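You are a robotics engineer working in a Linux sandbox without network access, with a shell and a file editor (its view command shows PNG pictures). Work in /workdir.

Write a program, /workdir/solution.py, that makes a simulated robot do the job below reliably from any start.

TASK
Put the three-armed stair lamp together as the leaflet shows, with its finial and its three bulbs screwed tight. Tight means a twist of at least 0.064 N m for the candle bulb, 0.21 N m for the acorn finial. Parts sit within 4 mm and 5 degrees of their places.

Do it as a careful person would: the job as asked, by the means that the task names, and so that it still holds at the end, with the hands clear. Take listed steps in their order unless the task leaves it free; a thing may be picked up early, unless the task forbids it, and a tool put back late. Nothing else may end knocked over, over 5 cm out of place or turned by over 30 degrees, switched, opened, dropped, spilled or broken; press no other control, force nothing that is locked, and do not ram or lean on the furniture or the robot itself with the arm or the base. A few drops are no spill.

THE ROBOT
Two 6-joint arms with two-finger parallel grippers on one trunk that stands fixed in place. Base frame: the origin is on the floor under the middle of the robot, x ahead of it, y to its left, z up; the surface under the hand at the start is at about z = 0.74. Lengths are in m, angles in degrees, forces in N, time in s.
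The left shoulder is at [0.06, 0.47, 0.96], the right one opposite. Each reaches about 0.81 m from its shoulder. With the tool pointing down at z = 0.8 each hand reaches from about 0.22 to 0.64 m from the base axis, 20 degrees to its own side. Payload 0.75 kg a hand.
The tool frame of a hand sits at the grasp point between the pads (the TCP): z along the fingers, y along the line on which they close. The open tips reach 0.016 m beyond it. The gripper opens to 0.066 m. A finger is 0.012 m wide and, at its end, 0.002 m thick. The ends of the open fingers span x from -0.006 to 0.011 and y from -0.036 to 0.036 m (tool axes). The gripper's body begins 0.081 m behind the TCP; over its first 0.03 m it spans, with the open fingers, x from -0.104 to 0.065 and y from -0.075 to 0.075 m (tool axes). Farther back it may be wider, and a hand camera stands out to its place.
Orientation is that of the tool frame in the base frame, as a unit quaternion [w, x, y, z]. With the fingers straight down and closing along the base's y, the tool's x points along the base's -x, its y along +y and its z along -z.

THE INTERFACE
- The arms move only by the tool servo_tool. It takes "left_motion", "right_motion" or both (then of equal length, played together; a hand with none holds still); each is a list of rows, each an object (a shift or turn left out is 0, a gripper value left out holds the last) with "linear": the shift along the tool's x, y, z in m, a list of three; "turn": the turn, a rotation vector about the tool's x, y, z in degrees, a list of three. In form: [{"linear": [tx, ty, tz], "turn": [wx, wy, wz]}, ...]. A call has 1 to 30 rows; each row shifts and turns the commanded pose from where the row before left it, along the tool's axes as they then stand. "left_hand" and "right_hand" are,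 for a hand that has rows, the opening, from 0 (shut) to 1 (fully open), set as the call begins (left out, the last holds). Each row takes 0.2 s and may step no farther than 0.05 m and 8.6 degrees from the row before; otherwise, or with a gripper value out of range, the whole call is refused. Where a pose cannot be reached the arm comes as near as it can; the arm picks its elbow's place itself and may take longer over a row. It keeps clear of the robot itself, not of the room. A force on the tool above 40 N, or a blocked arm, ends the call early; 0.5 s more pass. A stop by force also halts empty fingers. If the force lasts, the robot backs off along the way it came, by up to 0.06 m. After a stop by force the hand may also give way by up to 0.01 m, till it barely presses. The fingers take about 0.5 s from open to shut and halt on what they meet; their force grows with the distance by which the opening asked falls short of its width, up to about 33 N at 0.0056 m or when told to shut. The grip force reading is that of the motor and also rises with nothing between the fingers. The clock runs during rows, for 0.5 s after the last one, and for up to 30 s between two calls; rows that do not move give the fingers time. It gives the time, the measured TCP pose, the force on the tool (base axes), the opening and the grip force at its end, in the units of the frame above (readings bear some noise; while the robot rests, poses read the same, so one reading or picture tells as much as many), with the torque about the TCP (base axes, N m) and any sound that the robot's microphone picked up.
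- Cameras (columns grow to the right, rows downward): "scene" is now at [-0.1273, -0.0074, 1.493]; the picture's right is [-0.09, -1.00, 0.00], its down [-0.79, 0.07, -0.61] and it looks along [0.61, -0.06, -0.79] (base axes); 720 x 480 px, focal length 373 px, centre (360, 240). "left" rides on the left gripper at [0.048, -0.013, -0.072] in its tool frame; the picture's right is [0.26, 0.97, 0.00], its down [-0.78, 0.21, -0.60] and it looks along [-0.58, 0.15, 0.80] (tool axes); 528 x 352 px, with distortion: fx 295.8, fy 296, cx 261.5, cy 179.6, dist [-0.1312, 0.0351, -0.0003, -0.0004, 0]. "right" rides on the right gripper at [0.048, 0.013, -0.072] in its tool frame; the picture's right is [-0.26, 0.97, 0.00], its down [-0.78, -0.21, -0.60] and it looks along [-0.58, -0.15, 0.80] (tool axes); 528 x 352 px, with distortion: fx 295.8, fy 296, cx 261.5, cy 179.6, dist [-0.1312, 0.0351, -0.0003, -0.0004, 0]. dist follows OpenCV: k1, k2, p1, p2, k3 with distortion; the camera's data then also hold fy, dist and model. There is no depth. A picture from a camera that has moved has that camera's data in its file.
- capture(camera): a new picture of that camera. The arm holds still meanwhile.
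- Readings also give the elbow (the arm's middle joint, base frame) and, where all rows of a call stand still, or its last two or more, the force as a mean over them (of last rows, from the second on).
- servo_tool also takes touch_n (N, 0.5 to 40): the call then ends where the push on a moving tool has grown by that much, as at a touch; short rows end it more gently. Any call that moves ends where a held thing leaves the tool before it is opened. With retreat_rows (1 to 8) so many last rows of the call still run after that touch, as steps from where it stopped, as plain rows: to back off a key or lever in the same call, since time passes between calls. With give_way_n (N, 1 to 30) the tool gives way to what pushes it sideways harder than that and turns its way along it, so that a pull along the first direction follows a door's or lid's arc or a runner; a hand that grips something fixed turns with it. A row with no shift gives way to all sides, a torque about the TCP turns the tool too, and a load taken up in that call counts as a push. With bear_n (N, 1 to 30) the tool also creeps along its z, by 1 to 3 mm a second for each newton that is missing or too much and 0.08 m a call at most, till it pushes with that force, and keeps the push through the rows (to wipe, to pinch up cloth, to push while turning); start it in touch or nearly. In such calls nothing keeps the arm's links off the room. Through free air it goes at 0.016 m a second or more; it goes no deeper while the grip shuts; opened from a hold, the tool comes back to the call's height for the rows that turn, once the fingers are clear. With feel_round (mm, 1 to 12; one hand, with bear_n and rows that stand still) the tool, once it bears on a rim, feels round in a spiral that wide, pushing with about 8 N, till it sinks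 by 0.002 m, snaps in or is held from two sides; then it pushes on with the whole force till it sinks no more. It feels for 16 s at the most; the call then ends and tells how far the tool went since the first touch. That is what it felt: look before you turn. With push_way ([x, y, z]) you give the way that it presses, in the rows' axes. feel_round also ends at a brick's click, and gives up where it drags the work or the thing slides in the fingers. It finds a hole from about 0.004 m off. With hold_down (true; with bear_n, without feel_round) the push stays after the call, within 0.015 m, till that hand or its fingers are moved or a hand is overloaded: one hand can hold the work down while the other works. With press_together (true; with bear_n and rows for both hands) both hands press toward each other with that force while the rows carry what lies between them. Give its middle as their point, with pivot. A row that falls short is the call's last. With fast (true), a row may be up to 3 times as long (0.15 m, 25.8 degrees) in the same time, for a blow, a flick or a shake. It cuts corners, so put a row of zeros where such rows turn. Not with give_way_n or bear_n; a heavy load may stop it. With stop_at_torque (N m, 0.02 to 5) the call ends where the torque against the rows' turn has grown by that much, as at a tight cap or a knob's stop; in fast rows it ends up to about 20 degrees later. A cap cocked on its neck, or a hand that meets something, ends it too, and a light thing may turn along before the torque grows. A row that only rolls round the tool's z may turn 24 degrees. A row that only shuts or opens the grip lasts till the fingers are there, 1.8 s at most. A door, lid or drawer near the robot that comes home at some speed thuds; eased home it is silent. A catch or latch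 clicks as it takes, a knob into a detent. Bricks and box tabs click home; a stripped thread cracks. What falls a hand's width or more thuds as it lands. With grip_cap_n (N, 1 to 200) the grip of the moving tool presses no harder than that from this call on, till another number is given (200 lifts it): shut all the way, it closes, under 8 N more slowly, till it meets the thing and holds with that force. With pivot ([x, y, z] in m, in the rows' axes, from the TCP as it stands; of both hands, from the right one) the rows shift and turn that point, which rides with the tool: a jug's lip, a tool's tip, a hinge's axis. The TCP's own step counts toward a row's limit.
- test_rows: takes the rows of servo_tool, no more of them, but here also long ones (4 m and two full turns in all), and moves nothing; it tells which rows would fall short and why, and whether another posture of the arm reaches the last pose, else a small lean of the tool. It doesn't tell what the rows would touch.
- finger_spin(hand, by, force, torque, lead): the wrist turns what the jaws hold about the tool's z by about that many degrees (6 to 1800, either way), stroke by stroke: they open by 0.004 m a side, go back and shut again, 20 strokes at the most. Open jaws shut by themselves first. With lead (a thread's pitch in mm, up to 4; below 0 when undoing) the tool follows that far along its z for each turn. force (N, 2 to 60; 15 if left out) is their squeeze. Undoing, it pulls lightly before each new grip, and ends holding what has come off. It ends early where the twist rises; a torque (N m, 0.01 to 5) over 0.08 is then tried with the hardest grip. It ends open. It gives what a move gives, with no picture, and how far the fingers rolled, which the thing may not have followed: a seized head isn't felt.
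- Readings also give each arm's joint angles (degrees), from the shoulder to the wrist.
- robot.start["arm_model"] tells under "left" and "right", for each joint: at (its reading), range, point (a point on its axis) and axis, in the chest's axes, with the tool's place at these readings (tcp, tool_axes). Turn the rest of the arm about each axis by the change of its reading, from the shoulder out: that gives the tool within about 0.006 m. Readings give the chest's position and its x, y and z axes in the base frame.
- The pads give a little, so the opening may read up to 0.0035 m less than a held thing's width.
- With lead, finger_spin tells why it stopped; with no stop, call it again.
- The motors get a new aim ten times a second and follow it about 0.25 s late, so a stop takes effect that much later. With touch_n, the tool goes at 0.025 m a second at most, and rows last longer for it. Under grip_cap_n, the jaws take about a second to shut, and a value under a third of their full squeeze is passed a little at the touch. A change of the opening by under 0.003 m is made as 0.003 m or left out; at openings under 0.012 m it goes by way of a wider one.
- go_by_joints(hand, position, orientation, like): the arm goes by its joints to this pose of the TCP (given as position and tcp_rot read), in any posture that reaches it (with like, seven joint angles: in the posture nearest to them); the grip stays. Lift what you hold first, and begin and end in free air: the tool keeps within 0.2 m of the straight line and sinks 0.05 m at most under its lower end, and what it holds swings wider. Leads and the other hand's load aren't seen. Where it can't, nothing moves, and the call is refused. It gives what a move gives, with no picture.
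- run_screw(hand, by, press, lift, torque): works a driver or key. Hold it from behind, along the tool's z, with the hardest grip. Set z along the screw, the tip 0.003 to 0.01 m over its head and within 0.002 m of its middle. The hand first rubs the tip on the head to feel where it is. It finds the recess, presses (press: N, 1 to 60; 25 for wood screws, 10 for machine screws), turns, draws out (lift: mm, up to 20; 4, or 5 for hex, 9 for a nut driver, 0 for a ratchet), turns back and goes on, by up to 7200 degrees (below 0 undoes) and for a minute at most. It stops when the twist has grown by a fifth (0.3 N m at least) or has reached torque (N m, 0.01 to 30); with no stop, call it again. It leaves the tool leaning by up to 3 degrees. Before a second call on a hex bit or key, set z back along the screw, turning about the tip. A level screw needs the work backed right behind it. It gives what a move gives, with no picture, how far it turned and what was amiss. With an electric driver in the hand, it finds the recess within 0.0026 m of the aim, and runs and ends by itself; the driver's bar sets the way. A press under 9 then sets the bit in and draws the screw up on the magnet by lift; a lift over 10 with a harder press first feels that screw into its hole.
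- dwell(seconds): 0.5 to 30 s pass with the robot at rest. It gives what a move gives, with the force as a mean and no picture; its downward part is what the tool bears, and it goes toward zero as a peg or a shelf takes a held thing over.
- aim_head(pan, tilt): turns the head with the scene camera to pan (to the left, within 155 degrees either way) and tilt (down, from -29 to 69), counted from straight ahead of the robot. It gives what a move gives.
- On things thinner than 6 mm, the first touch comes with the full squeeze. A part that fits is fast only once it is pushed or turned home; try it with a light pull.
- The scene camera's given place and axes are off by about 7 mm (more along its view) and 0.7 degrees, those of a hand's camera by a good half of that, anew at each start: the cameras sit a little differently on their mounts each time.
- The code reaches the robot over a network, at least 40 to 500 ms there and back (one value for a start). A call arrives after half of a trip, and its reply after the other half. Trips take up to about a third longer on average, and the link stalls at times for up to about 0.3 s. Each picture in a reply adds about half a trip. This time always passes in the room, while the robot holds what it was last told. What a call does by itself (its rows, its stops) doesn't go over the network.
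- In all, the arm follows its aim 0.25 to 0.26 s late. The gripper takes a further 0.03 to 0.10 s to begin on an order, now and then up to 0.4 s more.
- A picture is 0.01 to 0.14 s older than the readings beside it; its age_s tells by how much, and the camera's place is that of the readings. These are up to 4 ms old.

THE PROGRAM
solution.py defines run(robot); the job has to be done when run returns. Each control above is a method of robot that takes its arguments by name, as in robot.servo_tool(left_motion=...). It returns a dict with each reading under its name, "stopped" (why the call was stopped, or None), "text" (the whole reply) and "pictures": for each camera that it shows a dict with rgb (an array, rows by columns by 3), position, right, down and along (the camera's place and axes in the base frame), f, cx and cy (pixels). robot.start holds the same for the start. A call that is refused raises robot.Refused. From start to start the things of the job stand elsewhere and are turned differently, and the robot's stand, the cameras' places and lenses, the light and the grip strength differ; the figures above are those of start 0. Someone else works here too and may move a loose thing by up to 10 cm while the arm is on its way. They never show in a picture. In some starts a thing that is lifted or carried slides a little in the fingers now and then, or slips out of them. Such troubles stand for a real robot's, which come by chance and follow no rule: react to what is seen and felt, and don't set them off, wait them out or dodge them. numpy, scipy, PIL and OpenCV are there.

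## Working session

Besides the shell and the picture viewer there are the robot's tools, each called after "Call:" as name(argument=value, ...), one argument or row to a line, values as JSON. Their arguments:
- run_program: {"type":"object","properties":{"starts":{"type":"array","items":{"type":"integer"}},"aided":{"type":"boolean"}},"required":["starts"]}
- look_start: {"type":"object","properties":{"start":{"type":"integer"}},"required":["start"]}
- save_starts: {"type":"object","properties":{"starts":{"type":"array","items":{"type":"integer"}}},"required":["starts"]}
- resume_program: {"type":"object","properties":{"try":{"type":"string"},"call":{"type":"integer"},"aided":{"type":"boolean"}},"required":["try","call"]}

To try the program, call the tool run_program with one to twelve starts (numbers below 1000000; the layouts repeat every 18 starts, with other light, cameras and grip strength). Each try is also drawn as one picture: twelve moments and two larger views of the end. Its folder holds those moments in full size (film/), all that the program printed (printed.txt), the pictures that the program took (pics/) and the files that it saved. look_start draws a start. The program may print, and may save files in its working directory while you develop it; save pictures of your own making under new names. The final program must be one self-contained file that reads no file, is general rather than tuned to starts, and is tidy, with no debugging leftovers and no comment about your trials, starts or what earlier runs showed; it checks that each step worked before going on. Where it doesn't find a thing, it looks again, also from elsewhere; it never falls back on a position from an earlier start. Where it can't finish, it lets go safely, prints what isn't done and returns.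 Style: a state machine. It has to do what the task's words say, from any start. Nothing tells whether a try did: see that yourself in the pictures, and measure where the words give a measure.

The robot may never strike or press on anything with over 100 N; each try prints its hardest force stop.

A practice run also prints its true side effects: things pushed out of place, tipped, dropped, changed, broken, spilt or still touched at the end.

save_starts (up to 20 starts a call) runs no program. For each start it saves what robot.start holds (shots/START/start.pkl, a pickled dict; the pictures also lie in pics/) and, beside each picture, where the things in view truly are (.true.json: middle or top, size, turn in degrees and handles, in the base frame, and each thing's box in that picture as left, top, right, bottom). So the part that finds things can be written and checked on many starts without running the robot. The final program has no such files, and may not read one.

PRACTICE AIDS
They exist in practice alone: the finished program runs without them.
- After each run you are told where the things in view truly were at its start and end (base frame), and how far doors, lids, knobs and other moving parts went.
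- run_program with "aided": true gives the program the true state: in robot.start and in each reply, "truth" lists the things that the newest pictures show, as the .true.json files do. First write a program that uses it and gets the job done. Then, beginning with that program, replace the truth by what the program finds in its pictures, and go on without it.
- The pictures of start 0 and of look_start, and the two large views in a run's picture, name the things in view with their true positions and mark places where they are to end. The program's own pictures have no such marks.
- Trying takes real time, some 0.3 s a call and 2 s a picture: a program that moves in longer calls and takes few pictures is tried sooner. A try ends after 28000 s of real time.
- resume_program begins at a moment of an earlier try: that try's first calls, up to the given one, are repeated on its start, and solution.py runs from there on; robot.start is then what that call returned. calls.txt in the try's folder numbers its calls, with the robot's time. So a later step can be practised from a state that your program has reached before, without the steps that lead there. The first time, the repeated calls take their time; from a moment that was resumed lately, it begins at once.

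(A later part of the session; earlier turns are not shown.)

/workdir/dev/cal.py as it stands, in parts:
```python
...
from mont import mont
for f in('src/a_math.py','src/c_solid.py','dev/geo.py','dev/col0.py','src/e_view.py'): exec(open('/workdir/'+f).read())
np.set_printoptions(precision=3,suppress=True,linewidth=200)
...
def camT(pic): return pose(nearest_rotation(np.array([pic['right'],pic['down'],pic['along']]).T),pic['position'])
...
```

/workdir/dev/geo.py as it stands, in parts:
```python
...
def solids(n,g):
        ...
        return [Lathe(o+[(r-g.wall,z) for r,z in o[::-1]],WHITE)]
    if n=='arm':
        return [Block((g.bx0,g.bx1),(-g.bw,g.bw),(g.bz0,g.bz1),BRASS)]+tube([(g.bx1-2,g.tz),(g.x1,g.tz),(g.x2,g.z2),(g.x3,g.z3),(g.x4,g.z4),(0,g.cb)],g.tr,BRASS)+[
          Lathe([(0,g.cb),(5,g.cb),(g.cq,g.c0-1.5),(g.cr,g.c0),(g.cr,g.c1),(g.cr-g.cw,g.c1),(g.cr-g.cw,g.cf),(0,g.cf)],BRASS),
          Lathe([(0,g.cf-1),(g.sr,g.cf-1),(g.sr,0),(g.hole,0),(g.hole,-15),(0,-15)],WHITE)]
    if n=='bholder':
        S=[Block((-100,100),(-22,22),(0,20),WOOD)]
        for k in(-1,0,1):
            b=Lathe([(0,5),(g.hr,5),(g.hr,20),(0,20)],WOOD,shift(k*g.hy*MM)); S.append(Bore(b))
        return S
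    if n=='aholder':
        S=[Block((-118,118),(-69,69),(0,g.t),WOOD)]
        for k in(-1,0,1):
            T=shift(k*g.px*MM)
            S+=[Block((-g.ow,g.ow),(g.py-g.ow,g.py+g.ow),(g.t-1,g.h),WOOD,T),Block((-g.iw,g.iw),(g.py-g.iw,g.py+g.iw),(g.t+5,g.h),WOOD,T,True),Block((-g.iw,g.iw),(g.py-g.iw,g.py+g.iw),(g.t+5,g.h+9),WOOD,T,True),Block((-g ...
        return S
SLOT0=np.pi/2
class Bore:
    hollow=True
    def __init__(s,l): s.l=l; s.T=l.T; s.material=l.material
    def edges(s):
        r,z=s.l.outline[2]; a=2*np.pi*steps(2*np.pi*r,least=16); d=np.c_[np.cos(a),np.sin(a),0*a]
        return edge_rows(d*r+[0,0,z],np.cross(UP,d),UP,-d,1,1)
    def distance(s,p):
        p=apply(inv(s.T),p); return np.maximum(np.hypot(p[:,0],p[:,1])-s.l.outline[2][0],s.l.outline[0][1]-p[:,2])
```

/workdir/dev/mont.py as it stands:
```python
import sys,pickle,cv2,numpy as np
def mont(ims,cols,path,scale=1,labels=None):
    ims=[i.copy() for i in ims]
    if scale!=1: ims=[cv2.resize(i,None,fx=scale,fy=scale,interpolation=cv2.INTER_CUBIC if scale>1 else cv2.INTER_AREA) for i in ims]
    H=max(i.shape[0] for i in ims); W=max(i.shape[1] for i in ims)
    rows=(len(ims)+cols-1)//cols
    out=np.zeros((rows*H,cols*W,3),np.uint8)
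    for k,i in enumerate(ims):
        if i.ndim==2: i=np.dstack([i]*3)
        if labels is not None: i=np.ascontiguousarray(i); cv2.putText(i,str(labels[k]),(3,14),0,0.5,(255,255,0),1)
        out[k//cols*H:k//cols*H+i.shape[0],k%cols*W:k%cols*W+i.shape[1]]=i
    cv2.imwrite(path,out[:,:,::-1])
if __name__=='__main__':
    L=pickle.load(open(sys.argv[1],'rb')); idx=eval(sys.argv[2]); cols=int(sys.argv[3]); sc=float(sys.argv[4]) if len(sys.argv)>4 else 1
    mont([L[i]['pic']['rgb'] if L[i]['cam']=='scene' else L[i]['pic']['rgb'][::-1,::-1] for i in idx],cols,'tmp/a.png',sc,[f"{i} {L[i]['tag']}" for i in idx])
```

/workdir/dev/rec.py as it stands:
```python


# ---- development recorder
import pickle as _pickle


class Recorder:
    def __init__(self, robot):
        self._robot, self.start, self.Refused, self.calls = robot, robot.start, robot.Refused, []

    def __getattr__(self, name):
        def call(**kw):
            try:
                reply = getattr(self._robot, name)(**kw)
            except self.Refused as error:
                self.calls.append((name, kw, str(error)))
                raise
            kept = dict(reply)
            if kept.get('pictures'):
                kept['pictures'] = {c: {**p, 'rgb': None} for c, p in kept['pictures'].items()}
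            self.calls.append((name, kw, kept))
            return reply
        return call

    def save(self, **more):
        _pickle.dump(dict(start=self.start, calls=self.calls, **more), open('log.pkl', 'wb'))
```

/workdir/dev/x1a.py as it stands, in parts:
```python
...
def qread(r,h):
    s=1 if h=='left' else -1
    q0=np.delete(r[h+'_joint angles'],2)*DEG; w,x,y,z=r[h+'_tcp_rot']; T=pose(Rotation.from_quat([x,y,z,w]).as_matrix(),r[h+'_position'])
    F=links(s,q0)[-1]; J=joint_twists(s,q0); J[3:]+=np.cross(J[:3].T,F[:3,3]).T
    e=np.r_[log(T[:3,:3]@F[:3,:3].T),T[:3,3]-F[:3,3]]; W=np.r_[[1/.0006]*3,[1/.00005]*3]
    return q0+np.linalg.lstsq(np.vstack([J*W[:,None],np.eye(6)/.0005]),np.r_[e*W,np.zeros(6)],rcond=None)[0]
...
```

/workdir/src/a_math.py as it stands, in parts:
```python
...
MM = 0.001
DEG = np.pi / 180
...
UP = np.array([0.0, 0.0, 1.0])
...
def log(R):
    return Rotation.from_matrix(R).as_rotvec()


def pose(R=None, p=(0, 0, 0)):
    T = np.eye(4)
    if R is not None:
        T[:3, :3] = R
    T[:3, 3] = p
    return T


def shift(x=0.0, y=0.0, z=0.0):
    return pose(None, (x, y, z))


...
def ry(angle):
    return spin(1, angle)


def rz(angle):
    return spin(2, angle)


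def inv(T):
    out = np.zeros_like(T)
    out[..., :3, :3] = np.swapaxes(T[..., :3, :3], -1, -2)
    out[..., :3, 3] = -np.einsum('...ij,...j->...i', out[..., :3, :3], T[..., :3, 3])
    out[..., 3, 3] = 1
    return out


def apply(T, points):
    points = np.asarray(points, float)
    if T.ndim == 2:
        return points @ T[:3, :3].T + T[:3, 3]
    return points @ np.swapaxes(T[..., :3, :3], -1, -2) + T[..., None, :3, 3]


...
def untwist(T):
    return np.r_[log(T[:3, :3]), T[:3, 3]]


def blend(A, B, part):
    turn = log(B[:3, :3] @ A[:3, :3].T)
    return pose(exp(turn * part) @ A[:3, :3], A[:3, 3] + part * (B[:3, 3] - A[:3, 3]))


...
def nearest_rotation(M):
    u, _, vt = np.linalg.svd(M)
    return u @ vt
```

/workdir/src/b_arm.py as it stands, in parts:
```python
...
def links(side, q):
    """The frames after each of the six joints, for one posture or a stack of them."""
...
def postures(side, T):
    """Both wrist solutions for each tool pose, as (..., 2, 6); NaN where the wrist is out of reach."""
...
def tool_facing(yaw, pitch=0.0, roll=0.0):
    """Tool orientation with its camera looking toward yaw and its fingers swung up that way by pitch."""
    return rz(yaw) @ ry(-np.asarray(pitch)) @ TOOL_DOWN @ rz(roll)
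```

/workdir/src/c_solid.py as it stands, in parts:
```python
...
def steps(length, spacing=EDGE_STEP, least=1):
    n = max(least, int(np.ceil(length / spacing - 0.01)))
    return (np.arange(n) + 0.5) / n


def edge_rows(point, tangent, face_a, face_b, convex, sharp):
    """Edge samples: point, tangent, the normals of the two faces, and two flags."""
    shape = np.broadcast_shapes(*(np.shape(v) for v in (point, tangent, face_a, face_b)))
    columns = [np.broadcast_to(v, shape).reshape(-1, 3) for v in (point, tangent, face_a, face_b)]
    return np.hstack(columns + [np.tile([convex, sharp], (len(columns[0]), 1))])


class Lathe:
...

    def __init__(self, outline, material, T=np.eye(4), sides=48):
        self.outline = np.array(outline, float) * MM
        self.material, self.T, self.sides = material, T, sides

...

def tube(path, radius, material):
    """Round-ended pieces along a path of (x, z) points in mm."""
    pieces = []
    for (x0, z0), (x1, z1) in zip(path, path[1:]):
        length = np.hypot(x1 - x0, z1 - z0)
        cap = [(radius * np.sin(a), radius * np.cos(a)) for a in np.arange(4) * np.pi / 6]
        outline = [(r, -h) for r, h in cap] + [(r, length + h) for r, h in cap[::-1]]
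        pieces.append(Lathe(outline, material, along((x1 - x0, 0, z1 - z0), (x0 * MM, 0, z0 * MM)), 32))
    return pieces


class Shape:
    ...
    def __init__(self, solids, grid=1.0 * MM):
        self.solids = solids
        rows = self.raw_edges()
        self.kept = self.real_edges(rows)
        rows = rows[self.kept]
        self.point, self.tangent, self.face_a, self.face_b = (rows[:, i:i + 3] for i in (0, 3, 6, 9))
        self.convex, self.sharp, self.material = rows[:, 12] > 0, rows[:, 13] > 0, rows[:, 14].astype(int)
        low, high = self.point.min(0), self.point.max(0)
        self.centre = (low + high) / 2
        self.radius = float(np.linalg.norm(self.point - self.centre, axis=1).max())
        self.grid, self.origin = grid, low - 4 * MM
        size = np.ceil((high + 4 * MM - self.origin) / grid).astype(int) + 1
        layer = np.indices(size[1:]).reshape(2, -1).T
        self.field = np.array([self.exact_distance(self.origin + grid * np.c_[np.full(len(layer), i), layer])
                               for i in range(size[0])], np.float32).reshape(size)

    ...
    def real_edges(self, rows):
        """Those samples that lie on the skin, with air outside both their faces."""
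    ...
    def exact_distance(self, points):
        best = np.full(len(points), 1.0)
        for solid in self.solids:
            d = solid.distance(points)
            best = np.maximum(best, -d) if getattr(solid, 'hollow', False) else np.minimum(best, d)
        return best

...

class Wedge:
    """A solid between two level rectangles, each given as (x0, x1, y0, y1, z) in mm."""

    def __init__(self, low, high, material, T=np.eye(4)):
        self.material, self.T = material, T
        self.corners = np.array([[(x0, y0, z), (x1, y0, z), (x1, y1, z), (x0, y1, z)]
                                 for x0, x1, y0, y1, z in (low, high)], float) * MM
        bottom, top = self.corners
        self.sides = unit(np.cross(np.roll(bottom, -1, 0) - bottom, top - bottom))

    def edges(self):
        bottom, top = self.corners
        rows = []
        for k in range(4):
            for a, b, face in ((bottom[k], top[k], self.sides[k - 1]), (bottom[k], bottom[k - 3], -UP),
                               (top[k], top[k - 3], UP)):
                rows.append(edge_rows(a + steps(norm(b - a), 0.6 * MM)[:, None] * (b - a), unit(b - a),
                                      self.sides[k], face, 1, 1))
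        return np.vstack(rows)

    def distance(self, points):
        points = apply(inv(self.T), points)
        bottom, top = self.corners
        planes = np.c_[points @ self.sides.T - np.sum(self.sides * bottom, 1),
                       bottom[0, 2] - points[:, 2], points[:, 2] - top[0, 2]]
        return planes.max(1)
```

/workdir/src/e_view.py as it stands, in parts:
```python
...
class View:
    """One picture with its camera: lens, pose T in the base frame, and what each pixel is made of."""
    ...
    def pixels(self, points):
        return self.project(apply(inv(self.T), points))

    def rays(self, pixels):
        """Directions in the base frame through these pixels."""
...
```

View /workdir/tmp/a.png

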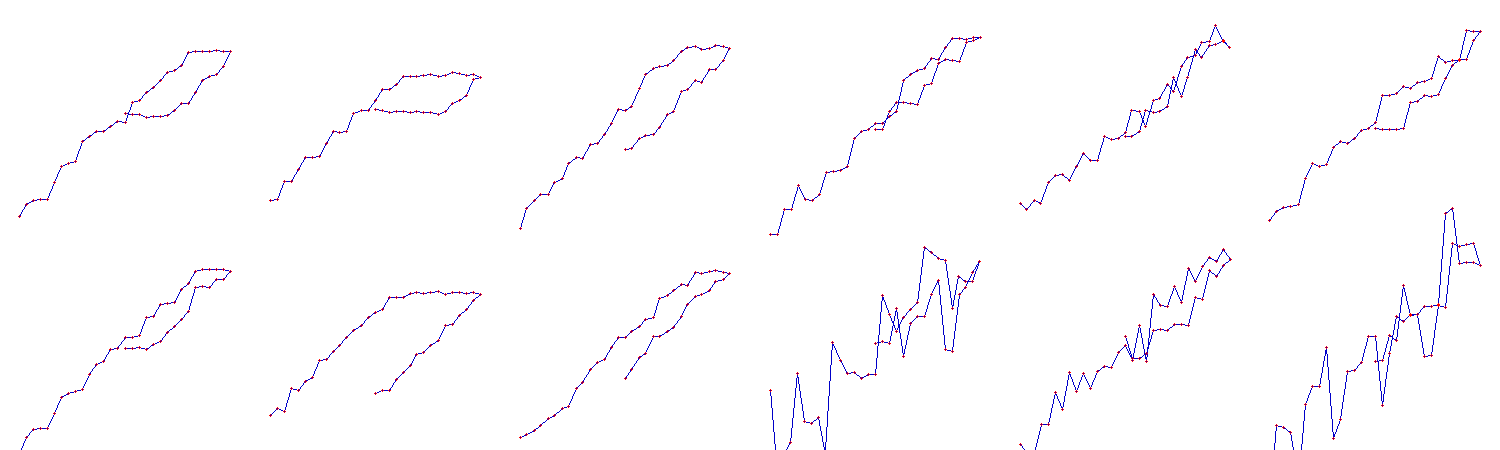

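```bash
cd /workdir && cat > exp/x1.py <<'E'
def run(robot):
    R=Recorder(robot); marks=[]
    def go(h,s,q):
        T=links(s,q)[-1]; x,y,z,w=Rotation.from_matrix(T[:3,:3]).as_quat()
        R.go_by_joints(hand=h,position=T[:3,3].tolist(),orientation=[w,x,y,z],like=np.insert(q/DEG,2,0).tolist())
    try:
        h,s,T='right',-1,shift(.42,-.15,.9)@tool_facing(.9,.6,0)
        q=postures(s,T)[0]; go(h,s,q); R.dwell(seconds=20)
        C=[T]
        def mv(tag,D,n=1,still=2):
            R.servo_tool(right_motion=[dict(linear=D[:3,3].tolist(),turn=(log(D[:3,:3])/DEG).tolist())]*n+[{}]*still)
            for _ in range(n): C[0]=C[0]@D
            marks.append((len(R.calls),tag,C[0]))
        W=lambda R_: shift(z=-.1998)@R_@shift(z=.1998)
        for k in range(8): mv('x.001',shift(.001*MM*(-1)**k))
        for k in range(8): mv('x.05',shift(.05*MM*(-1)**k))
        for k in range(8): mv('x.3',shift(.3*MM*(-1)**k))
        for k in range(8): mv('x1',shift(1*MM*(-1)**k))
        for k in range(16): mv('w.05',W(ry(.05*DEG)))
        for k in range(8): mv('w.01x10',W(ry(.01*DEG)),10)
        for k in range(8): mv('w.2',W(ry(.2*DEG)))
        for k in range(8): mv('r.2',rz(.2*DEG))
        for k in range(8): mv('z3',shift(z=3*MM))
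        for k in range(6): mv('z.3x10',shift(z=.3*MM),10)
    finally: R.save(marks=marks)
E
cat src/a_math.py src/b_arm.py dev/rec.py exp/x1.py > solution.py
cat > dev/x1c.py <<'E'
exec(open('dev/x1a.py').read().split('import cv2\nim=')[0])
L=pickle.load(open(sys.argv[1]+'/log.pkl','rb'))
for n,tag,C in L['marks']:
    rep=L['calls'][n-1][2]; q=qread(rep,'right'); T=links(-1,q)[-1]; x=untwist(inv(C)@T)
    print(tag,' '.join('%.2f'%v for v in (q-postures(-1,C)[0])/DEG),'|',' '.join('%.2f'%v for v in x[:3]/DEG),'|',' '.join('%.1f'%v for v in x[3:]/MM))
E
```

```text
(no output)
```

Call:
run_program(
  starts=[0],
  aided=true,
)

```text
start 0: the program ran to its end; ended at 166 s after 88 calls; force stops 0; side effects: none; picture: runs/008_start0/film.png
truly, at the start (base frame, m): lamp foot middle [0.487, 0.046, 0.834], turned 165.0 degrees; lamp arm middle [0.449, 0.46, 0.771], turned -177.0 degrees; fluted shade middle [0.613, -0.27, 0.78], turned 29.0 degrees; lamp arm middle [0.494, 0.286, 0.785], turned 1.0 degrees; fluted shade middle [0.708, -0.379, 0.78], turned -138.0 degrees; lamp arm middle [0.606, 0.316, 0.771], turned 85.0 degrees; fluted shade middle [0.451, -0.441, 0.78], turned 42.0 degrees; hub cover middle [0.334, 0.236, 0.754], turned -26.0 degrees; turned column middle [0.288, 0.383, 0.77], turned -8.0 degrees; candle bulb middle [0.349, 0.032, 0.753], turned -142.0 degrees; candle bulb middle [0.326, -0.117, 0.753], turned -102.0 degrees; candle bulb middle [0.331, -0.273, 0.753], turned -106.0 degrees; acorn finial middle [0.316, -0.209, 0.754], turned -31.0 degrees; bulb holder middle [0.44, -0.25, 0.75], turned -90.0 degrees; arm holder middle [0.489, 0.286, 0.757], turned -89.0 degrees; leaflet middle [0.704, 0.03,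 0.873], turned -90.0 degrees
truly, at the end (base frame, m): lamp foot middle [0.487, 0.046, 0.834], turned 165.0 degrees; lamp arm middle [0.449, 0.46, 0.771], turned -177.0 degrees; fluted shade middle [0.613, -0.27, 0.78], turned 29.0 degrees; lamp arm middle [0.494, 0.286, 0.785], turned 1.0 degrees; fluted shade middle [0.708, -0.379, 0.78], turned -138.0 degrees; lamp arm middle [0.606, 0.316, 0.771], turned 85.0 degrees; fluted shade middle [0.451, -0.441, 0.78], turned 42.0 degrees; hub cover middle [0.334, 0.236, 0.754], turned -26.0 degrees; turned column middle [0.288, 0.383, 0.77], turned -8.0 degrees; candle bulb middle [0.349, 0.032, 0.753], turned -142.0 degrees; candle bulb middle [0.326, -0.117, 0.753], turned -102.0 degrees; candle bulb middle [0.331, -0.273, 0.753], turned -106.0 degrees; acorn finial middle [0.316, -0.209, 0.754], turned -31.0 degrees; bulb holder middle [0.44, -0.25, 0.75], turned -90.0 degrees; leaflet middle [0.704, 0.03, 0.873], turned -90.0 degrees; arm holder middle [0.489, 0.286, 0.757], turned -89.0 degrees
```

```bash
cd /workdir && python3 dev/x1c.py runs/008_start0
```

```text
x.001 0.07 0.60 0.31 -0.11 0.24 0.44 | -0.28 1.12 0.39 | 6.7 1.4 4.4
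x.001 0.07 0.61 0.31 -0.11 0.23 0.44 | -0.28 1.13 0.39 | 6.7 1.4 4.5
x.001 0.06 0.62 0.32 -0.12 0.23 0.43 | -0.28 1.14 0.39 | 6.8 1.3 4.5
x.001 0.06 0.63 0.32 -0.12 0.23 0.43 | -0.28 1.15 0.39 | 6.9 1.3 4.6
x.001 0.05 0.63 0.33 -0.12 0.23 0.43 | -0.27 1.16 0.40 | 7.0 1.3 4.6
x.001 0.06 0.61 0.34 -0.09 0.27 0.37 | -0.31 1.18 0.36 | 7.1 1.4 4.5
x.001 0.05 0.61 0.36 -0.09 0.25 0.34 | -0.30 1.19 0.34 | 7.2 1.4 4.5
x.001 0.06 0.60 0.39 -0.08 0.22 0.34 | -0.29 1.17 0.34 | 7.2 1.4 4.5
x.05 0.05 0.61 0.38 -0.09 0.22 0.35 | -0.29 1.18 0.35 | 7.3 1.3 4.6
x.05 0.05 0.61 0.41 -0.02 0.21 0.31 | -0.31 1.19 0.39 | 7.4 1.4 4.6
x.05 0.04 0.61 0.43 -0.01 0.18 0.34 | -0.30 1.18 0.44 | 7.5 1.3 4.6
x.05 0.05 0.62 0.45 0.00 0.17 0.33 | -0.30 1.19 0.43 | 7.6 1.4 4.7
x.05 0.03 0.63 0.44 -0.01 0.18 0.34 | -0.29 1.20 0.44 | 7.7 1.3 4.8
x.05 0.02 0.63 0.46 -0.00 0.17 0.33 | -0.29 1.21 0.44 | 7.8 1.2 4.8
x.05 0.02 0.65 0.45 -0.01 0.17 0.34 | -0.29 1.22 0.45 | 7.8 1.2 4.9
x.05 0.02 0.64 0.46 -0.00 0.16 0.33 | -0.29 1.22 0.45 | 7.9 1.2 4.9
x.3 0.03 0.66 0.39 -0.06 0.21 0.39 | -0.29 1.22 0.45 | 7.6 1.2 4.9
x.3 0.02 0.67 0.45 -0.00 0.16 0.33 | -0.29 1.23 0.45 | 7.9 1.2 5.0
x.3 0.03 0.70 0.38 -0.06 0.20 0.39 | -0.29 1.24 0.45 | 7.7 1.2 5.1
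x.3 0.03 0.68 0.47 0.00 0.13 0.32 | -0.29 1.23 0.45 | 8.1 1.2 5.1
x.3 0.04 0.70 0.40 -0.05 0.17 0.39 | -0.29 1.23 0.45 | 7.8 1.2 5.1
x.3 0.03 0.67 0.48 0.00 0.13 0.33 | -0.29 1.24 0.45 | 8.1 1.3 5.1
x.3 0.03 0.69 0.42 -0.06 0.21 0.38 | -0.30 1.28 0.44 | 8.0 1.3 5.1
x.3 0.02 0.68 0.50 -0.01 0.17 0.32 | -0.30 1.30 0.44 | 8.4 1.2 5.1
x1 0.04 0.75 0.28 -0.12 0.32 0.40 | -0.33 1.30 0.38 | 7.5 1.3 5.2
x1 0.01 0.68 0.54 0.09 0.11 0.24 | -0.31 1.26 0.47 | 8.5 1.3 5.2
x1 0.03 0.73 0.32 -0.08 0.26 0.44 | -0.31 1.27 0.47 | 7.6 1.2 5.2
x1 0.01 0.68 0.55 0.09 0.10 0.23 | -0.31 1.28 0.47 | 8.6 1.2 5.3
x1 0.04 0.75 0.34 -0.08 0.25 0.44 | -0.31 1.29 0.47 | 7.7 1.3 5.3
x1 0.01 0.69 0.56 0.09 0.10 0.23 | -0.31 1.29 0.47 | 8.7 1.3 5.3
x1 0.04 0.76 0.34 -0.05 0.25 0.37 | -0.32 1.30 0.43 | 7.8 1.3 5.4
x1 -0.03 0.68 0.59 0.11 0.07 0.15 | -0.29 1.29 0.44 | 8.9 1.0 5.3
w.05 -0.02 0.68 0.59 0.14 0.03 0.05 | -0.28 1.24 0.36 | 8.7 1.0 5.3
w.05 -0.02 0.68 0.59 0.21 -0.01 -0.01 | -0.28 1.19 0.36 | 8.6 1.0 5.3
w.05 -0.02 0.69 0.59 0.27 -0.06 -0.07 | -0.28 1.15 0.36 | 8.4 1.0 5.4
w.05 0.03 0.69 0.62 -0.72 0.01 0.71 | -0.03 1.42 0.18 | 9.5 0.4 5.4
w.05 0.04 0.69 0.59 -0.65 -0.00 0.65 | -0.04 1.37 0.18 | 9.1 0.5 5.4
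w.05 0.03 0.71 0.56 -0.61 0.05 0.59 | -0.07 1.39 0.16 | 9.1 0.6 5.5
w.05 0.03 0.71 0.56 -0.55 0.00 0.54 | -0.07 1.34 0.16 | 8.9 0.6 5.5
w.05 0.03 0.71 0.56 -0.48 -0.04 0.48 | -0.07 1.29 0.16 | 8.7 0.6 5.5
w.05 0.03 0.70 0.59 -0.24 -0.12 0.40 | -0.11 1.19 0.31 | 8.5 0.7 5.5
w.05 0.03 0.70 0.59 -0.18 -0.17 0.34 | -0.11 1.14 0.31 | 8.3 0.7 5.5
w.05 0.03 0.71 0.59 -0.12 -0.21 0.28 | -0.11 1.10 0.31 | 8.2 0.7 5.6
w.05 0.03 0.72 0.57 -0.05 -0.23 0.23 | -0.13 1.07 0.32 | 8.0 0.7 5.6
w.05 0.02 0.71 0.58 0.01 -0.27 0.17 | -0.12 1.03 0.32 | 7.9 0.7 5.6
w.05 0.02 0.71 0.61 0.07 -0.35 0.11 | -0.12 0.97 0.32 | 7.8 0.7 5.6
w.05 0.02 0.77 0.51 0.04 0.33 0.06 | -0.42 1.53 0.25 | 9.4 1.6 5.8
w.05 0.02 0.77 0.51 0.10 0.25 0.00 | -0.40 1.45 0.24 | 9.2 1.5 5.8
w.01x10 -0.00 0.75 0.57 0.42 -0.14 -0.33 | -0.32 1.09 0.22 | 8.2 1.2 5.8
w.01x10 0.00 0.75 0.58 0.54 -0.22 -0.54 | -0.33 1.01 0.12 | 7.9 1.3 5.8
w.01x10 -0.02 0.74 0.57 -0.54 0.11 0.27 | -0.10 1.47 -0.05 | 9.5 0.3 5.7
w.01x10 -0.00 0.75 0.52 -0.52 0.05 0.26 | -0.08 1.38 -0.05 | 8.9 0.3 5.7
w.01x10 0.01 0.75 0.51 -0.34 -0.08 0.13 | -0.09 1.22 -0.04 | 8.3 0.4 5.7
w.01x10 0.02 0.74 0.50 0.23 0.41 -0.03 | -0.52 1.53 0.31 | 9.3 2.0 5.6
w.01x10 0.02 0.77 0.41 0.36 0.35 -0.14 | -0.52 1.39 0.31 | 8.4 1.9 5.6
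w.01x10 0.00 0.78 0.34 0.66 0.38 -0.54 | -0.62 1.31 0.20 | 7.8 2.1 5.6
w.2 0.01 0.76 0.18 -0.14 0.67 -0.28 | -0.44 1.54 -0.29 | 7.8 1.4 5.2
w.2 0.00 0.78 0.13 0.06 0.51 -0.41 | -0.43 1.33 -0.25 | 6.8 1.3 5.2
w.2 -0.02 0.78 0.12 0.40 0.33 -0.59 | -0.46 1.10 -0.10 | 6.0 1.2 5.2
w.2 -0.01 0.78 0.14 -0.45 0.59 0.65 | -0.26 1.51 0.36 | 7.5 0.6 5.2
w.2 -0.00 0.77 0.14 -0.14 0.38 0.43 | -0.28 1.25 0.41 | 6.5 0.8 5.2
w.2 -0.01 0.79 0.11 -0.95 0.47 0.94 | -0.01 1.47 0.19 | 7.2 -0.3 5.2
w.2 -0.01 0.79 0.09 -0.74 0.29 0.75 | -0.01 1.25 0.19 | 6.3 -0.3 5.2
w.2 -0.01 0.79 0.09 -0.50 0.04 0.57 | 0.01 0.99 0.22 | 5.3 -0.4 5.3
r.2 0.05 0.80 0.07 -0.00 0.32 0.14 | -0.32 1.14 0.20 | 5.8 1.2 5.3
r.2 0.04 0.80 0.07 0.03 0.32 -0.13 | -0.33 1.14 -0.04 | 5.8 1.1 5.3
r.2 0.04 0.82 0.06 0.01 0.34 -0.33 | -0.33 1.17 -0.25 | 5.9 1.1 5.4
r.2 0.04 0.81 0.06 0.01 0.51 -0.23 | -0.40 1.32 -0.16 | 6.4 1.3 5.3
r.2 0.03 0.83 0.03 0.01 0.54 -0.43 | -0.40 1.33 -0.36 | 6.3 1.2 5.4
r.2 0.03 0.83 0.03 0.03 0.53 -0.60 | -0.40 1.32 -0.50 | 6.3 1.2 5.4
r.2 -0.01 0.81 0.04 -0.34 0.49 0.24 | -0.21 1.33 0.04 | 6.4 0.3 5.2
r.2 0.00 0.80 0.05 -0.40 0.46 0.06 | -0.17 1.32 -0.21 | 6.3 0.3 5.2
z3 -0.05 0.47 0.21 -0.54 0.55 0.20 | -0.11 1.26 -0.18 | 6.3 -0.0 3.4
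z3 -0.08 0.35 0.40 -0.72 0.58 0.38 | -0.04 1.39 -0.13 | 7.5 -0.3 3.0
z3 -0.07 0.33 0.50 -0.85 0.44 0.51 | 0.04 1.36 -0.10 | 7.9 -0.4 3.0
z3 -0.13 0.53 0.39 -0.70 0.51 0.43 | -0.04 1.48 0.01 | 8.3 -0.7 4.0
z3 -0.06 0.61 0.44 -0.75 0.42 0.55 | -0.04 1.53 0.03 | 8.8 -0.3 4.6
z3 0.01 0.56 0.44 -0.87 0.44 0.69 | -0.03 1.53 -0.00 | 8.7 0.2 4.4
z3 -0.08 0.65 0.17 -0.93 0.53 0.71 | 0.02 1.44 0.00 | 7.4 -0.7 4.4
z3 -0.09 0.68 0.23 -1.05 0.65 0.85 | -0.00 1.65 0.05 | 8.5 -0.7 4.7
z.3x10 -0.05 0.52 0.20 -1.20 0.64 0.98 | 0.06 1.48 -0.01 | 7.4 -0.6 3.6
z.3x10 -0.05 0.49 0.26 -1.07 0.72 1.11 | -0.02 1.56 0.25 | 7.9 -0.3 3.5
z.3x10 -0.13 0.65 0.20 -1.02 0.72 1.05 | -0.02 1.65 0.30 | 8.5 -0.9 4.4
z.3x10 -0.12 0.56 0.23 -1.16 0.79 1.18 | -0.00 1.66 0.30 | 8.4 -0.9 3.8
z.3x10 -0.17 0.49 0.27 -1.14 0.84 1.18 | -0.01 1.68 0.34 | 8.6 -1.1 3.4
z.3x10 -0.01 0.47 0.24 -1.26 0.83 1.36 | -0.05 1.64 0.27 | 8.1 0.1 3.3
```

```bash
cd /workdir && cat > dev/x1d.py <<'E'
exec(open('dev/x1a.py').read().split('import cv2\nim=')[0])
L=pickle.load(open('runs/008_start0/log.pkl','rb'))
P=None
for n,tag,C in L['marks'][31:72]:
    rep=L['calls'][n-1][2]; q=qread(rep,'right'); T=links(-1,q)[-1]
    if P is not None: print(tag,' '.join('%5.2f'%v for v in (q-P)/DEG),'| q',' '.join('%.2f'%v for v in Rotation.from_matrix(C[:3,:3]).as_quat()*100),'| p',' '.join('%.1f'%v for v in C[:3,3]*1000),'| e',' '.join('%.2f'%v for v in Rotation.from_matrix(C[:3,:3]).as_euler('xyz',degrees=True)))
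    P=q
E
python3 dev/x1d.py
```

```text
w.05  0.01 -0.00 -0.00 -0.03  0.00 -0.04 | q -41.56 86.03 12.84 26.57 | p 419.9 -150.1 899.9 | e 180.00 34.33 -128.43
w.05  0.00  0.00  0.00  0.00  0.00  0.00 | q -41.57 86.05 12.82 26.53 | p 419.8 -150.2 899.8 | e -180.00 34.28 -128.43
w.05  0.00  0.01  0.00  0.00 -0.00 -0.00 | q -41.57 86.06 12.80 26.50 | p 419.7 -150.3 899.7 | e -180.00 34.23 -128.43
w.05  0.05 -0.01  0.03 -1.05  0.12  0.84 | q -41.58 86.07 12.78 26.46 | p 419.6 -150.5 899.6 | e 180.00 34.18 -128.43
w.05  0.01  0.01 -0.03 -0.00  0.03  0.00 | q -41.58 86.08 12.76 26.42 | p 419.6 -150.6 899.5 | e 180.00 34.13 -128.43
w.05 -0.00  0.02 -0.03 -0.02  0.09  0.00 | q -41.59 86.09 12.75 26.38 | p 419.5 -150.7 899.4 | e 180.00 34.08 -128.43
w.05  0.00  0.00  0.00  0.00  0.00  0.00 | q -41.59 86.10 12.73 26.35 | p 419.4 -150.8 899.3 | e 180.00 34.03 -128.43
w.05  0.00  0.00  0.00  0.00  0.00  0.00 | q -41.60 86.12 12.71 26.31 | p 419.3 -150.9 899.2 | e 180.00 33.98 -128.43
w.05 -0.00 -0.01  0.02  0.18 -0.04 -0.02 | q -41.60 86.13 12.69 26.27 | p 419.2 -151.0 899.1 | e -180.00 33.93 -128.43
w.05  0.00  0.00  0.00  0.00  0.00  0.00 | q -41.61 86.14 12.67 26.23 | p 419.1 -151.1 899.0 | e 180.00 33.88 -128.43
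w.05  0.00  0.01  0.00  0.00 -0.00 -0.00 | q -41.62 86.15 12.65 26.20 | p 419.0 -151.2 898.9 | e 180.00 33.83 -128.43
w.05 -0.00  0.00 -0.01  0.00  0.03  0.00 | q -41.62 86.16 12.64 26.16 | p 418.9 -151.4 898.8 | e -180.00 33.78 -128.43
w.05 -0.01 -0.01  0.01 -0.00  0.00 -0.00 | q -41.63 86.17 12.62 26.12 | p 418.8 -151.5 898.7 | e -180.00 33.73 -128.43
w.05  0.00  0.00  0.02  0.00 -0.03 -0.00 | q -41.63 86.18 12.60 26.08 | p 418.7 -151.6 898.6 | e 180.00 33.68 -128.43
w.05 -0.00  0.06 -0.10 -0.09  0.72  0.01 | q -41.64 86.20 12.58 26.05 | p 418.7 -151.7 898.5 | e -180.00 33.63 -128.43
w.05 -0.00  0.00  0.00 -0.00 -0.04 -0.01 | q -41.64 86.21 12.56 26.01 | p 418.6 -151.8 898.4 | e -180.00 33.58 -128.43
w.01x10 -0.02 -0.03  0.06  0.20 -0.30 -0.22 | q -41.65 86.23 12.53 25.93 | p 418.4 -152.0 898.2 | e -180.00 33.48 -128.43
w.01x10  0.01  0.01  0.01  0.00  0.01 -0.10 | q -41.66 86.25 12.49 25.86 | p 418.2 -152.3 898.1 | e -180.00 33.38 -128.43
w.01x10 -0.02 -0.01 -0.01 -1.20  0.42  0.92 | q -41.68 86.27 12.45 25.78 | p 418.0 -152.5 897.9 | e -180.00 33.28 -128.43
w.01x10  0.01  0.01 -0.05 -0.09  0.03  0.10 | q -41.69 86.30 12.42 25.71 | p 417.8 -152.7 897.7 | e 180.00 33.18 -128.43
w.01x10  0.01 -0.01 -0.01  0.06 -0.04 -0.02 | q -41.70 86.32 12.38 25.63 | p 417.7 -153.0 897.5 | e -180.00 33.08 -128.43
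w.01x10  0.02 -0.00 -0.01  0.46  0.58 -0.06 | q -41.71 86.34 12.35 25.56 | p 417.5 -153.2 897.3 | e -180.00 32.98 -128.43
w.01x10 -0.00  0.02 -0.09  0.01  0.03 -0.00 | q -41.72 86.36 12.31 25.48 | p 417.3 -153.4 897.1 | e -180.00 32.88 -128.43
w.01x10 -0.02  0.01 -0.07  0.19  0.11 -0.29 | q -41.73 86.39 12.27 25.41 | p 417.1 -153.6 896.9 | e -180.00 32.78 -128.43
w.2  0.00 -0.02 -0.16 -1.02  0.47  0.47 | q -41.75 86.43 12.20 25.26 | p 416.7 -154.1 896.5 | e -180.00 32.58 -128.43
w.2 -0.00  0.02 -0.06 -0.03  0.02  0.07 | q -41.77 86.47 12.13 25.10 | p 416.4 -154.6 896.2 | e -180.00 32.38 -128.43
w.2 -0.03 -0.00 -0.01  0.12  0.00  0.02 | q -41.79 86.52 12.05 24.95 | p 416.0 -155.0 895.8 | e -180.00 32.18 -128.43
w.2  0.01 -0.00  0.02 -1.06  0.44  1.44 | q -41.81 86.56 11.98 24.80 | p 415.6 -155.5 895.4 | e -180.00 31.98 -128.43
w.2  0.01 -0.00 -0.00  0.09 -0.03 -0.02 | q -41.83 86.60 11.91 24.65 | p 415.3 -156.0 895.1 | e -180.00 31.78 -128.43
w.2 -0.01  0.01 -0.03 -1.02  0.27  0.71 | q -41.86 86.65 11.84 24.50 | p 414.9 -156.4 894.7 | e -180.00 31.58 -128.43
w.2  0.00  0.00 -0.02  0.00 -0.00  0.00 | q -41.88 86.69 11.76 24.35 | p 414.5 -156.9 894.3 | e -180.00 31.38 -128.43
w.2 -0.00  0.00 -0.00  0.02 -0.07  0.00 | q -41.90 86.73 11.69 24.20 | p 414.2 -157.3 894.0 | e -180.00 31.18 -128.43
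r.2  0.06  0.01 -0.01  0.50  0.28 -0.22 | q -41.75 86.81 11.73 24.18 | p 414.2 -157.3 894.0 | e 179.88 31.18 -128.67
r.2 -0.01  0.00  0.00  0.03  0.00 -0.07 | q -41.59 86.88 11.77 24.16 | p 414.2 -157.3 894.0 | e 179.76 31.18 -128.90
r.2 -0.00  0.02 -0.01 -0.02  0.02  0.00 | q -41.44 86.95 11.82 24.14 | p 414.2 -157.3 894.0 | e 179.64 31.18 -129.14
r.2  0.00 -0.01  0.00  0.00  0.17  0.29 | q -41.29 87.02 11.86 24.12 | p 414.2 -157.3 894.0 | e 179.52 31.17 -129.37
r.2 -0.01  0.02 -0.03 -0.01  0.03 -0.00 | q -41.14 87.09 11.90 24.09 | p 414.2 -157.3 894.0 | e 179.39 31.17 -129.60
r.2 -0.01 -0.00  0.00  0.02 -0.01  0.03 | q -40.99 87.17 11.94 24.07 | p 414.2 -157.3 894.0 | e 179.27 31.17 -129.84
r.2 -0.04 -0.02  0.01 -0.37 -0.05  1.04 | q -40.83 87.24 11.98 24.05 | p 414.2 -157.3 894.0 | e 179.15 31.17 -130.07
r.2  0.01 -0.01  0.01 -0.07 -0.03  0.02 | q -40.68 87.31 12.03 24.03 | p 414.2 -157.3 894.0 | e 179.03 31.16 -130.30
```

```bash
cd /workdir
python3 - <<'E'
import re
s=open('src/a_math.py').read()
s=s.replace('''def blend(A, B, part):''','''def adjoint(T):
    """Takes a small step in the frame T to the same step in the outer frame."""
    A = np.zeros((6, 6))
    A[:3, :3] = A[3:, 3:] = T[:3, :3]
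    A[3:, :3] = np.cross(T[:3, 3], T[:3, :3].T).T
    return A


def blend(A, B, part):''')
s+='''

def from_reading(position, quaternion):
    return pose(Rotation.from_quat(np.roll(quaternion, -1)).as_matrix(), position)


def from_picture(picture):
    return pose(nearest_rotation(np.array([picture[k] for k in ('right', 'down', 'along')]).T), picture['position'])
'''
open('src/a_math.py','w').write(s)

s=open('src/c_solid.py').read()
a=s.index('class Wedge:'); wedge=s[a:]; s=s[:a].rstrip()+'\n'
s=s.replace('def tube(path',wedge.rstrip()+'''


class Bore:
    """A round blind hole, cut from above out of the other solids; sizes in mm."""

    hollow = True

    def __init__(self, radius, floor, mouth, material, T):
        self.radius, self.floor, self.mouth = radius * MM, floor * MM, mouth * MM
        self.material, self.T = material, T

    def edges(self):
        out = rz(2 * np.pi * steps(2 * np.pi * self.radius))[:, :3, 0]
        return edge_rows(out * self.radius + self.mouth * UP, np.cross(UP, out), UP, -out, 1, 1)

    def distance(self, points):
        points = apply(inv(self.T), points)
        return np.maximum(np.hypot(points[:, 0], points[:, 1]) - self.radius, self.floor - points[:, 2])


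def tube(path''')
s=s.replace('''    def __init__(self, outline, material, T=np.eye(4), sides=48):''','''    hollow = False

    def __init__(self, outline, material, T=np.eye(4), sides=48):''')
s=s.replace('''    def __init__(self, low, high, material, T=np.eye(4)):''','''    hollow = False

    def __init__(self, low, high, material, T=np.eye(4)):''')
s=s.replace("getattr(solid, 'hollow', False)","solid.hollow")
s=s.replace('''        self.kept = self.real_edges(rows)
        rows = rows[self.kept]
''','''        self.kept = self.real_edges(rows)
        rows = rows[self.kept]
''')
s=s.replace('''        self.grid, self.origin = grid''','''        self.skin = self.point[np.unique(np.rint(self.point / (4 * grid)), axis=0, return_index=True)[1]]
        self.grid, self.origin = grid''')
open('src/c_solid.py','w').write(s)
E
cat > dev/lf.py <<'E'
# leaflet geometry from calibrated survey views
exec(open('/workdir/dev/cal.py').read())
st=pickle.load(open('dev/c3.pkl','rb'))
L=pickle.load(open('runs/005_start0/log.pkl','rb'))
out=[]
for i in(0,13,22,31,33,30):
    pic=L[i]['pic']; v=View(pic,st['cams'].get(('005_start0',i),camT(pic))); im=cv2.resize(v.rgb,None,fx=1,fy=1)
    P=np.array([[x,y,z] for x in(.704-.0965,.704+.0965) for y in(.03-.21,.03+.21) for z in(.74,1.005)])
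    def line(a,b,c):
        X=a+np.linspace(0,1,200)[:,None]*(b-a); X=X[apply(inv(v.T),X)[:,2]>.05]
        for p in v.pixels(X).astype(int):
            if 0<=p[0]<im.shape[1] and 0<=p[1]<im.shape[0]: im[p[1],p[0]]=c
    for a in range(8):
        for b in range(a):
            if bin(a^b).count('1')==1: line(P[a],P[b],(255,0,255))
    for y in(-.18,.24): line(np.array([.6075,y,.74]),np.array([.6075+.0965,y,1.005]),(0,255,255))
    out.append(im if i==0 else np.ascontiguousarray(im[::-1,::-1]))
out[0]=out[0][20:372,100:628]
mont(out,3,'tmp/a.png')
E
sed -i '/^class Bore:/,$d' dev/geo.py; sed -i 's/b=Lathe(\[(0,5),(g.hr,5),(g.hr,20),(0,20)\],WOOD,shift(k\*g.hy\*MM)); S.append(Bore(b))/S.append(Bore(g.hr,5,20,WOOD,shift(k*g.hy*MM)))/' dev/geo.py; python3 dev/lf.py
```

```text
(no output)
```

View /workdir/tmp/a.png

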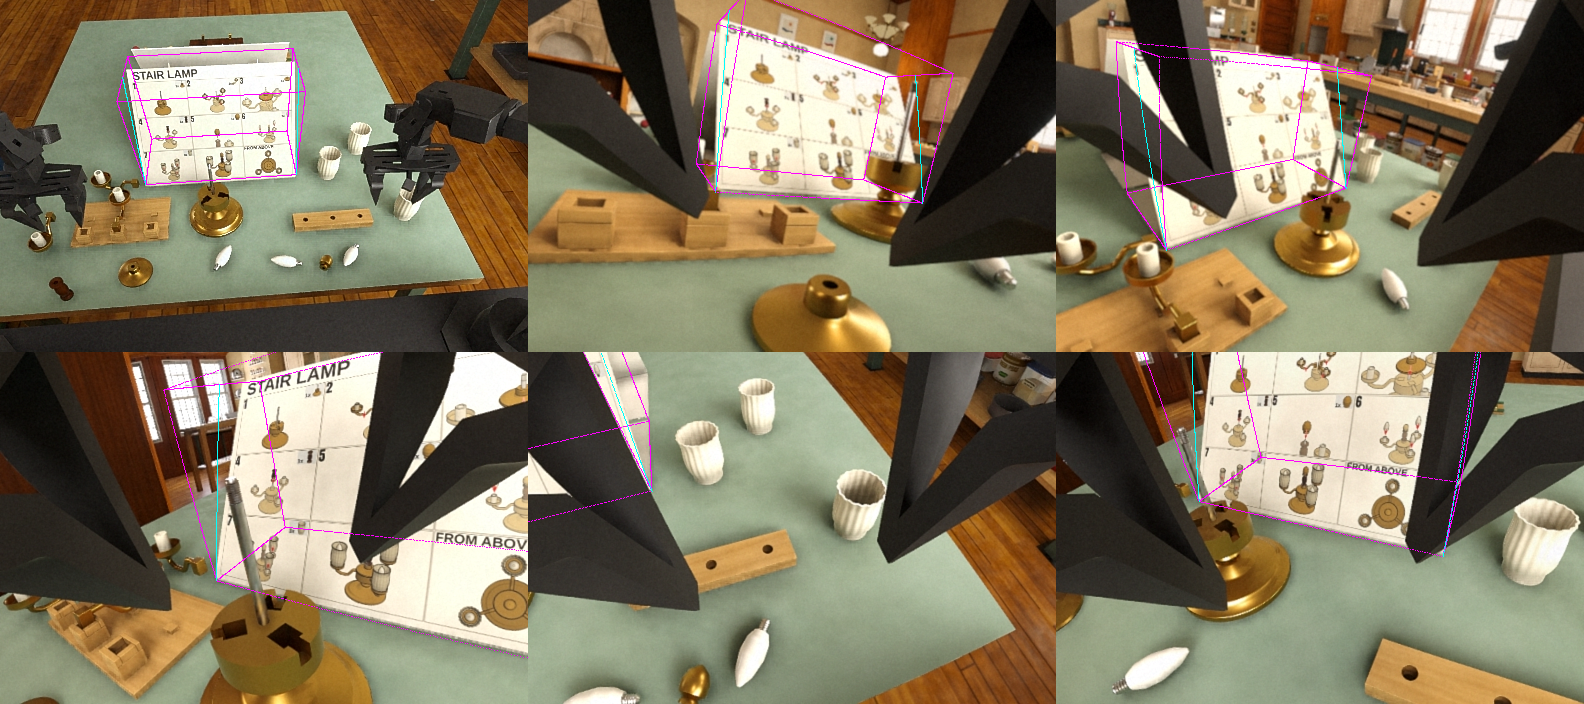

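```bash
cd /workdir && cat >> dev/lf.py <<'E'
for i,off,flip,pts in((0,(-100,-20),0,((128,68,.24),(297,62,-.18),(134,49,.24),(290,42,-.18))),(13,(528,0),1,((730,23,.24),(886,77,-.18))),(22,(1056,0),1,((1135,44,.24),(1322,64,-.18))),(31,(0,352),1,((246,378,.24),))):
    pic=L[i]['pic']; v=View(pic,st['cams'].get(('005_start0',i),camT(pic)))
    for u,w,y in pts:
        p=np.array([u-off[0],w-off[1]],float)
        if flip: p=np.array([527,351])-p
        r=v.rays(p); o=v.T[:3,3]; print(i,o+r*(y-o[1])/r[1]-[.6075,0,.74])
E
python3 dev/lf.py
```

```text
0 [0.165 0.24  0.25 ]
0 [ 0.126 -0.18   0.266]
0 [0.276 0.24  0.241]
0 [ 0.243 -0.18   0.257]
13 [0.065 0.24  0.237]
13 [ 0.187 -0.18   0.263]
22 [0.086 0.24  0.27 ]
22 [ 0.141 -0.18   0.264]
31 [0.162 0.24  0.27 ]
```

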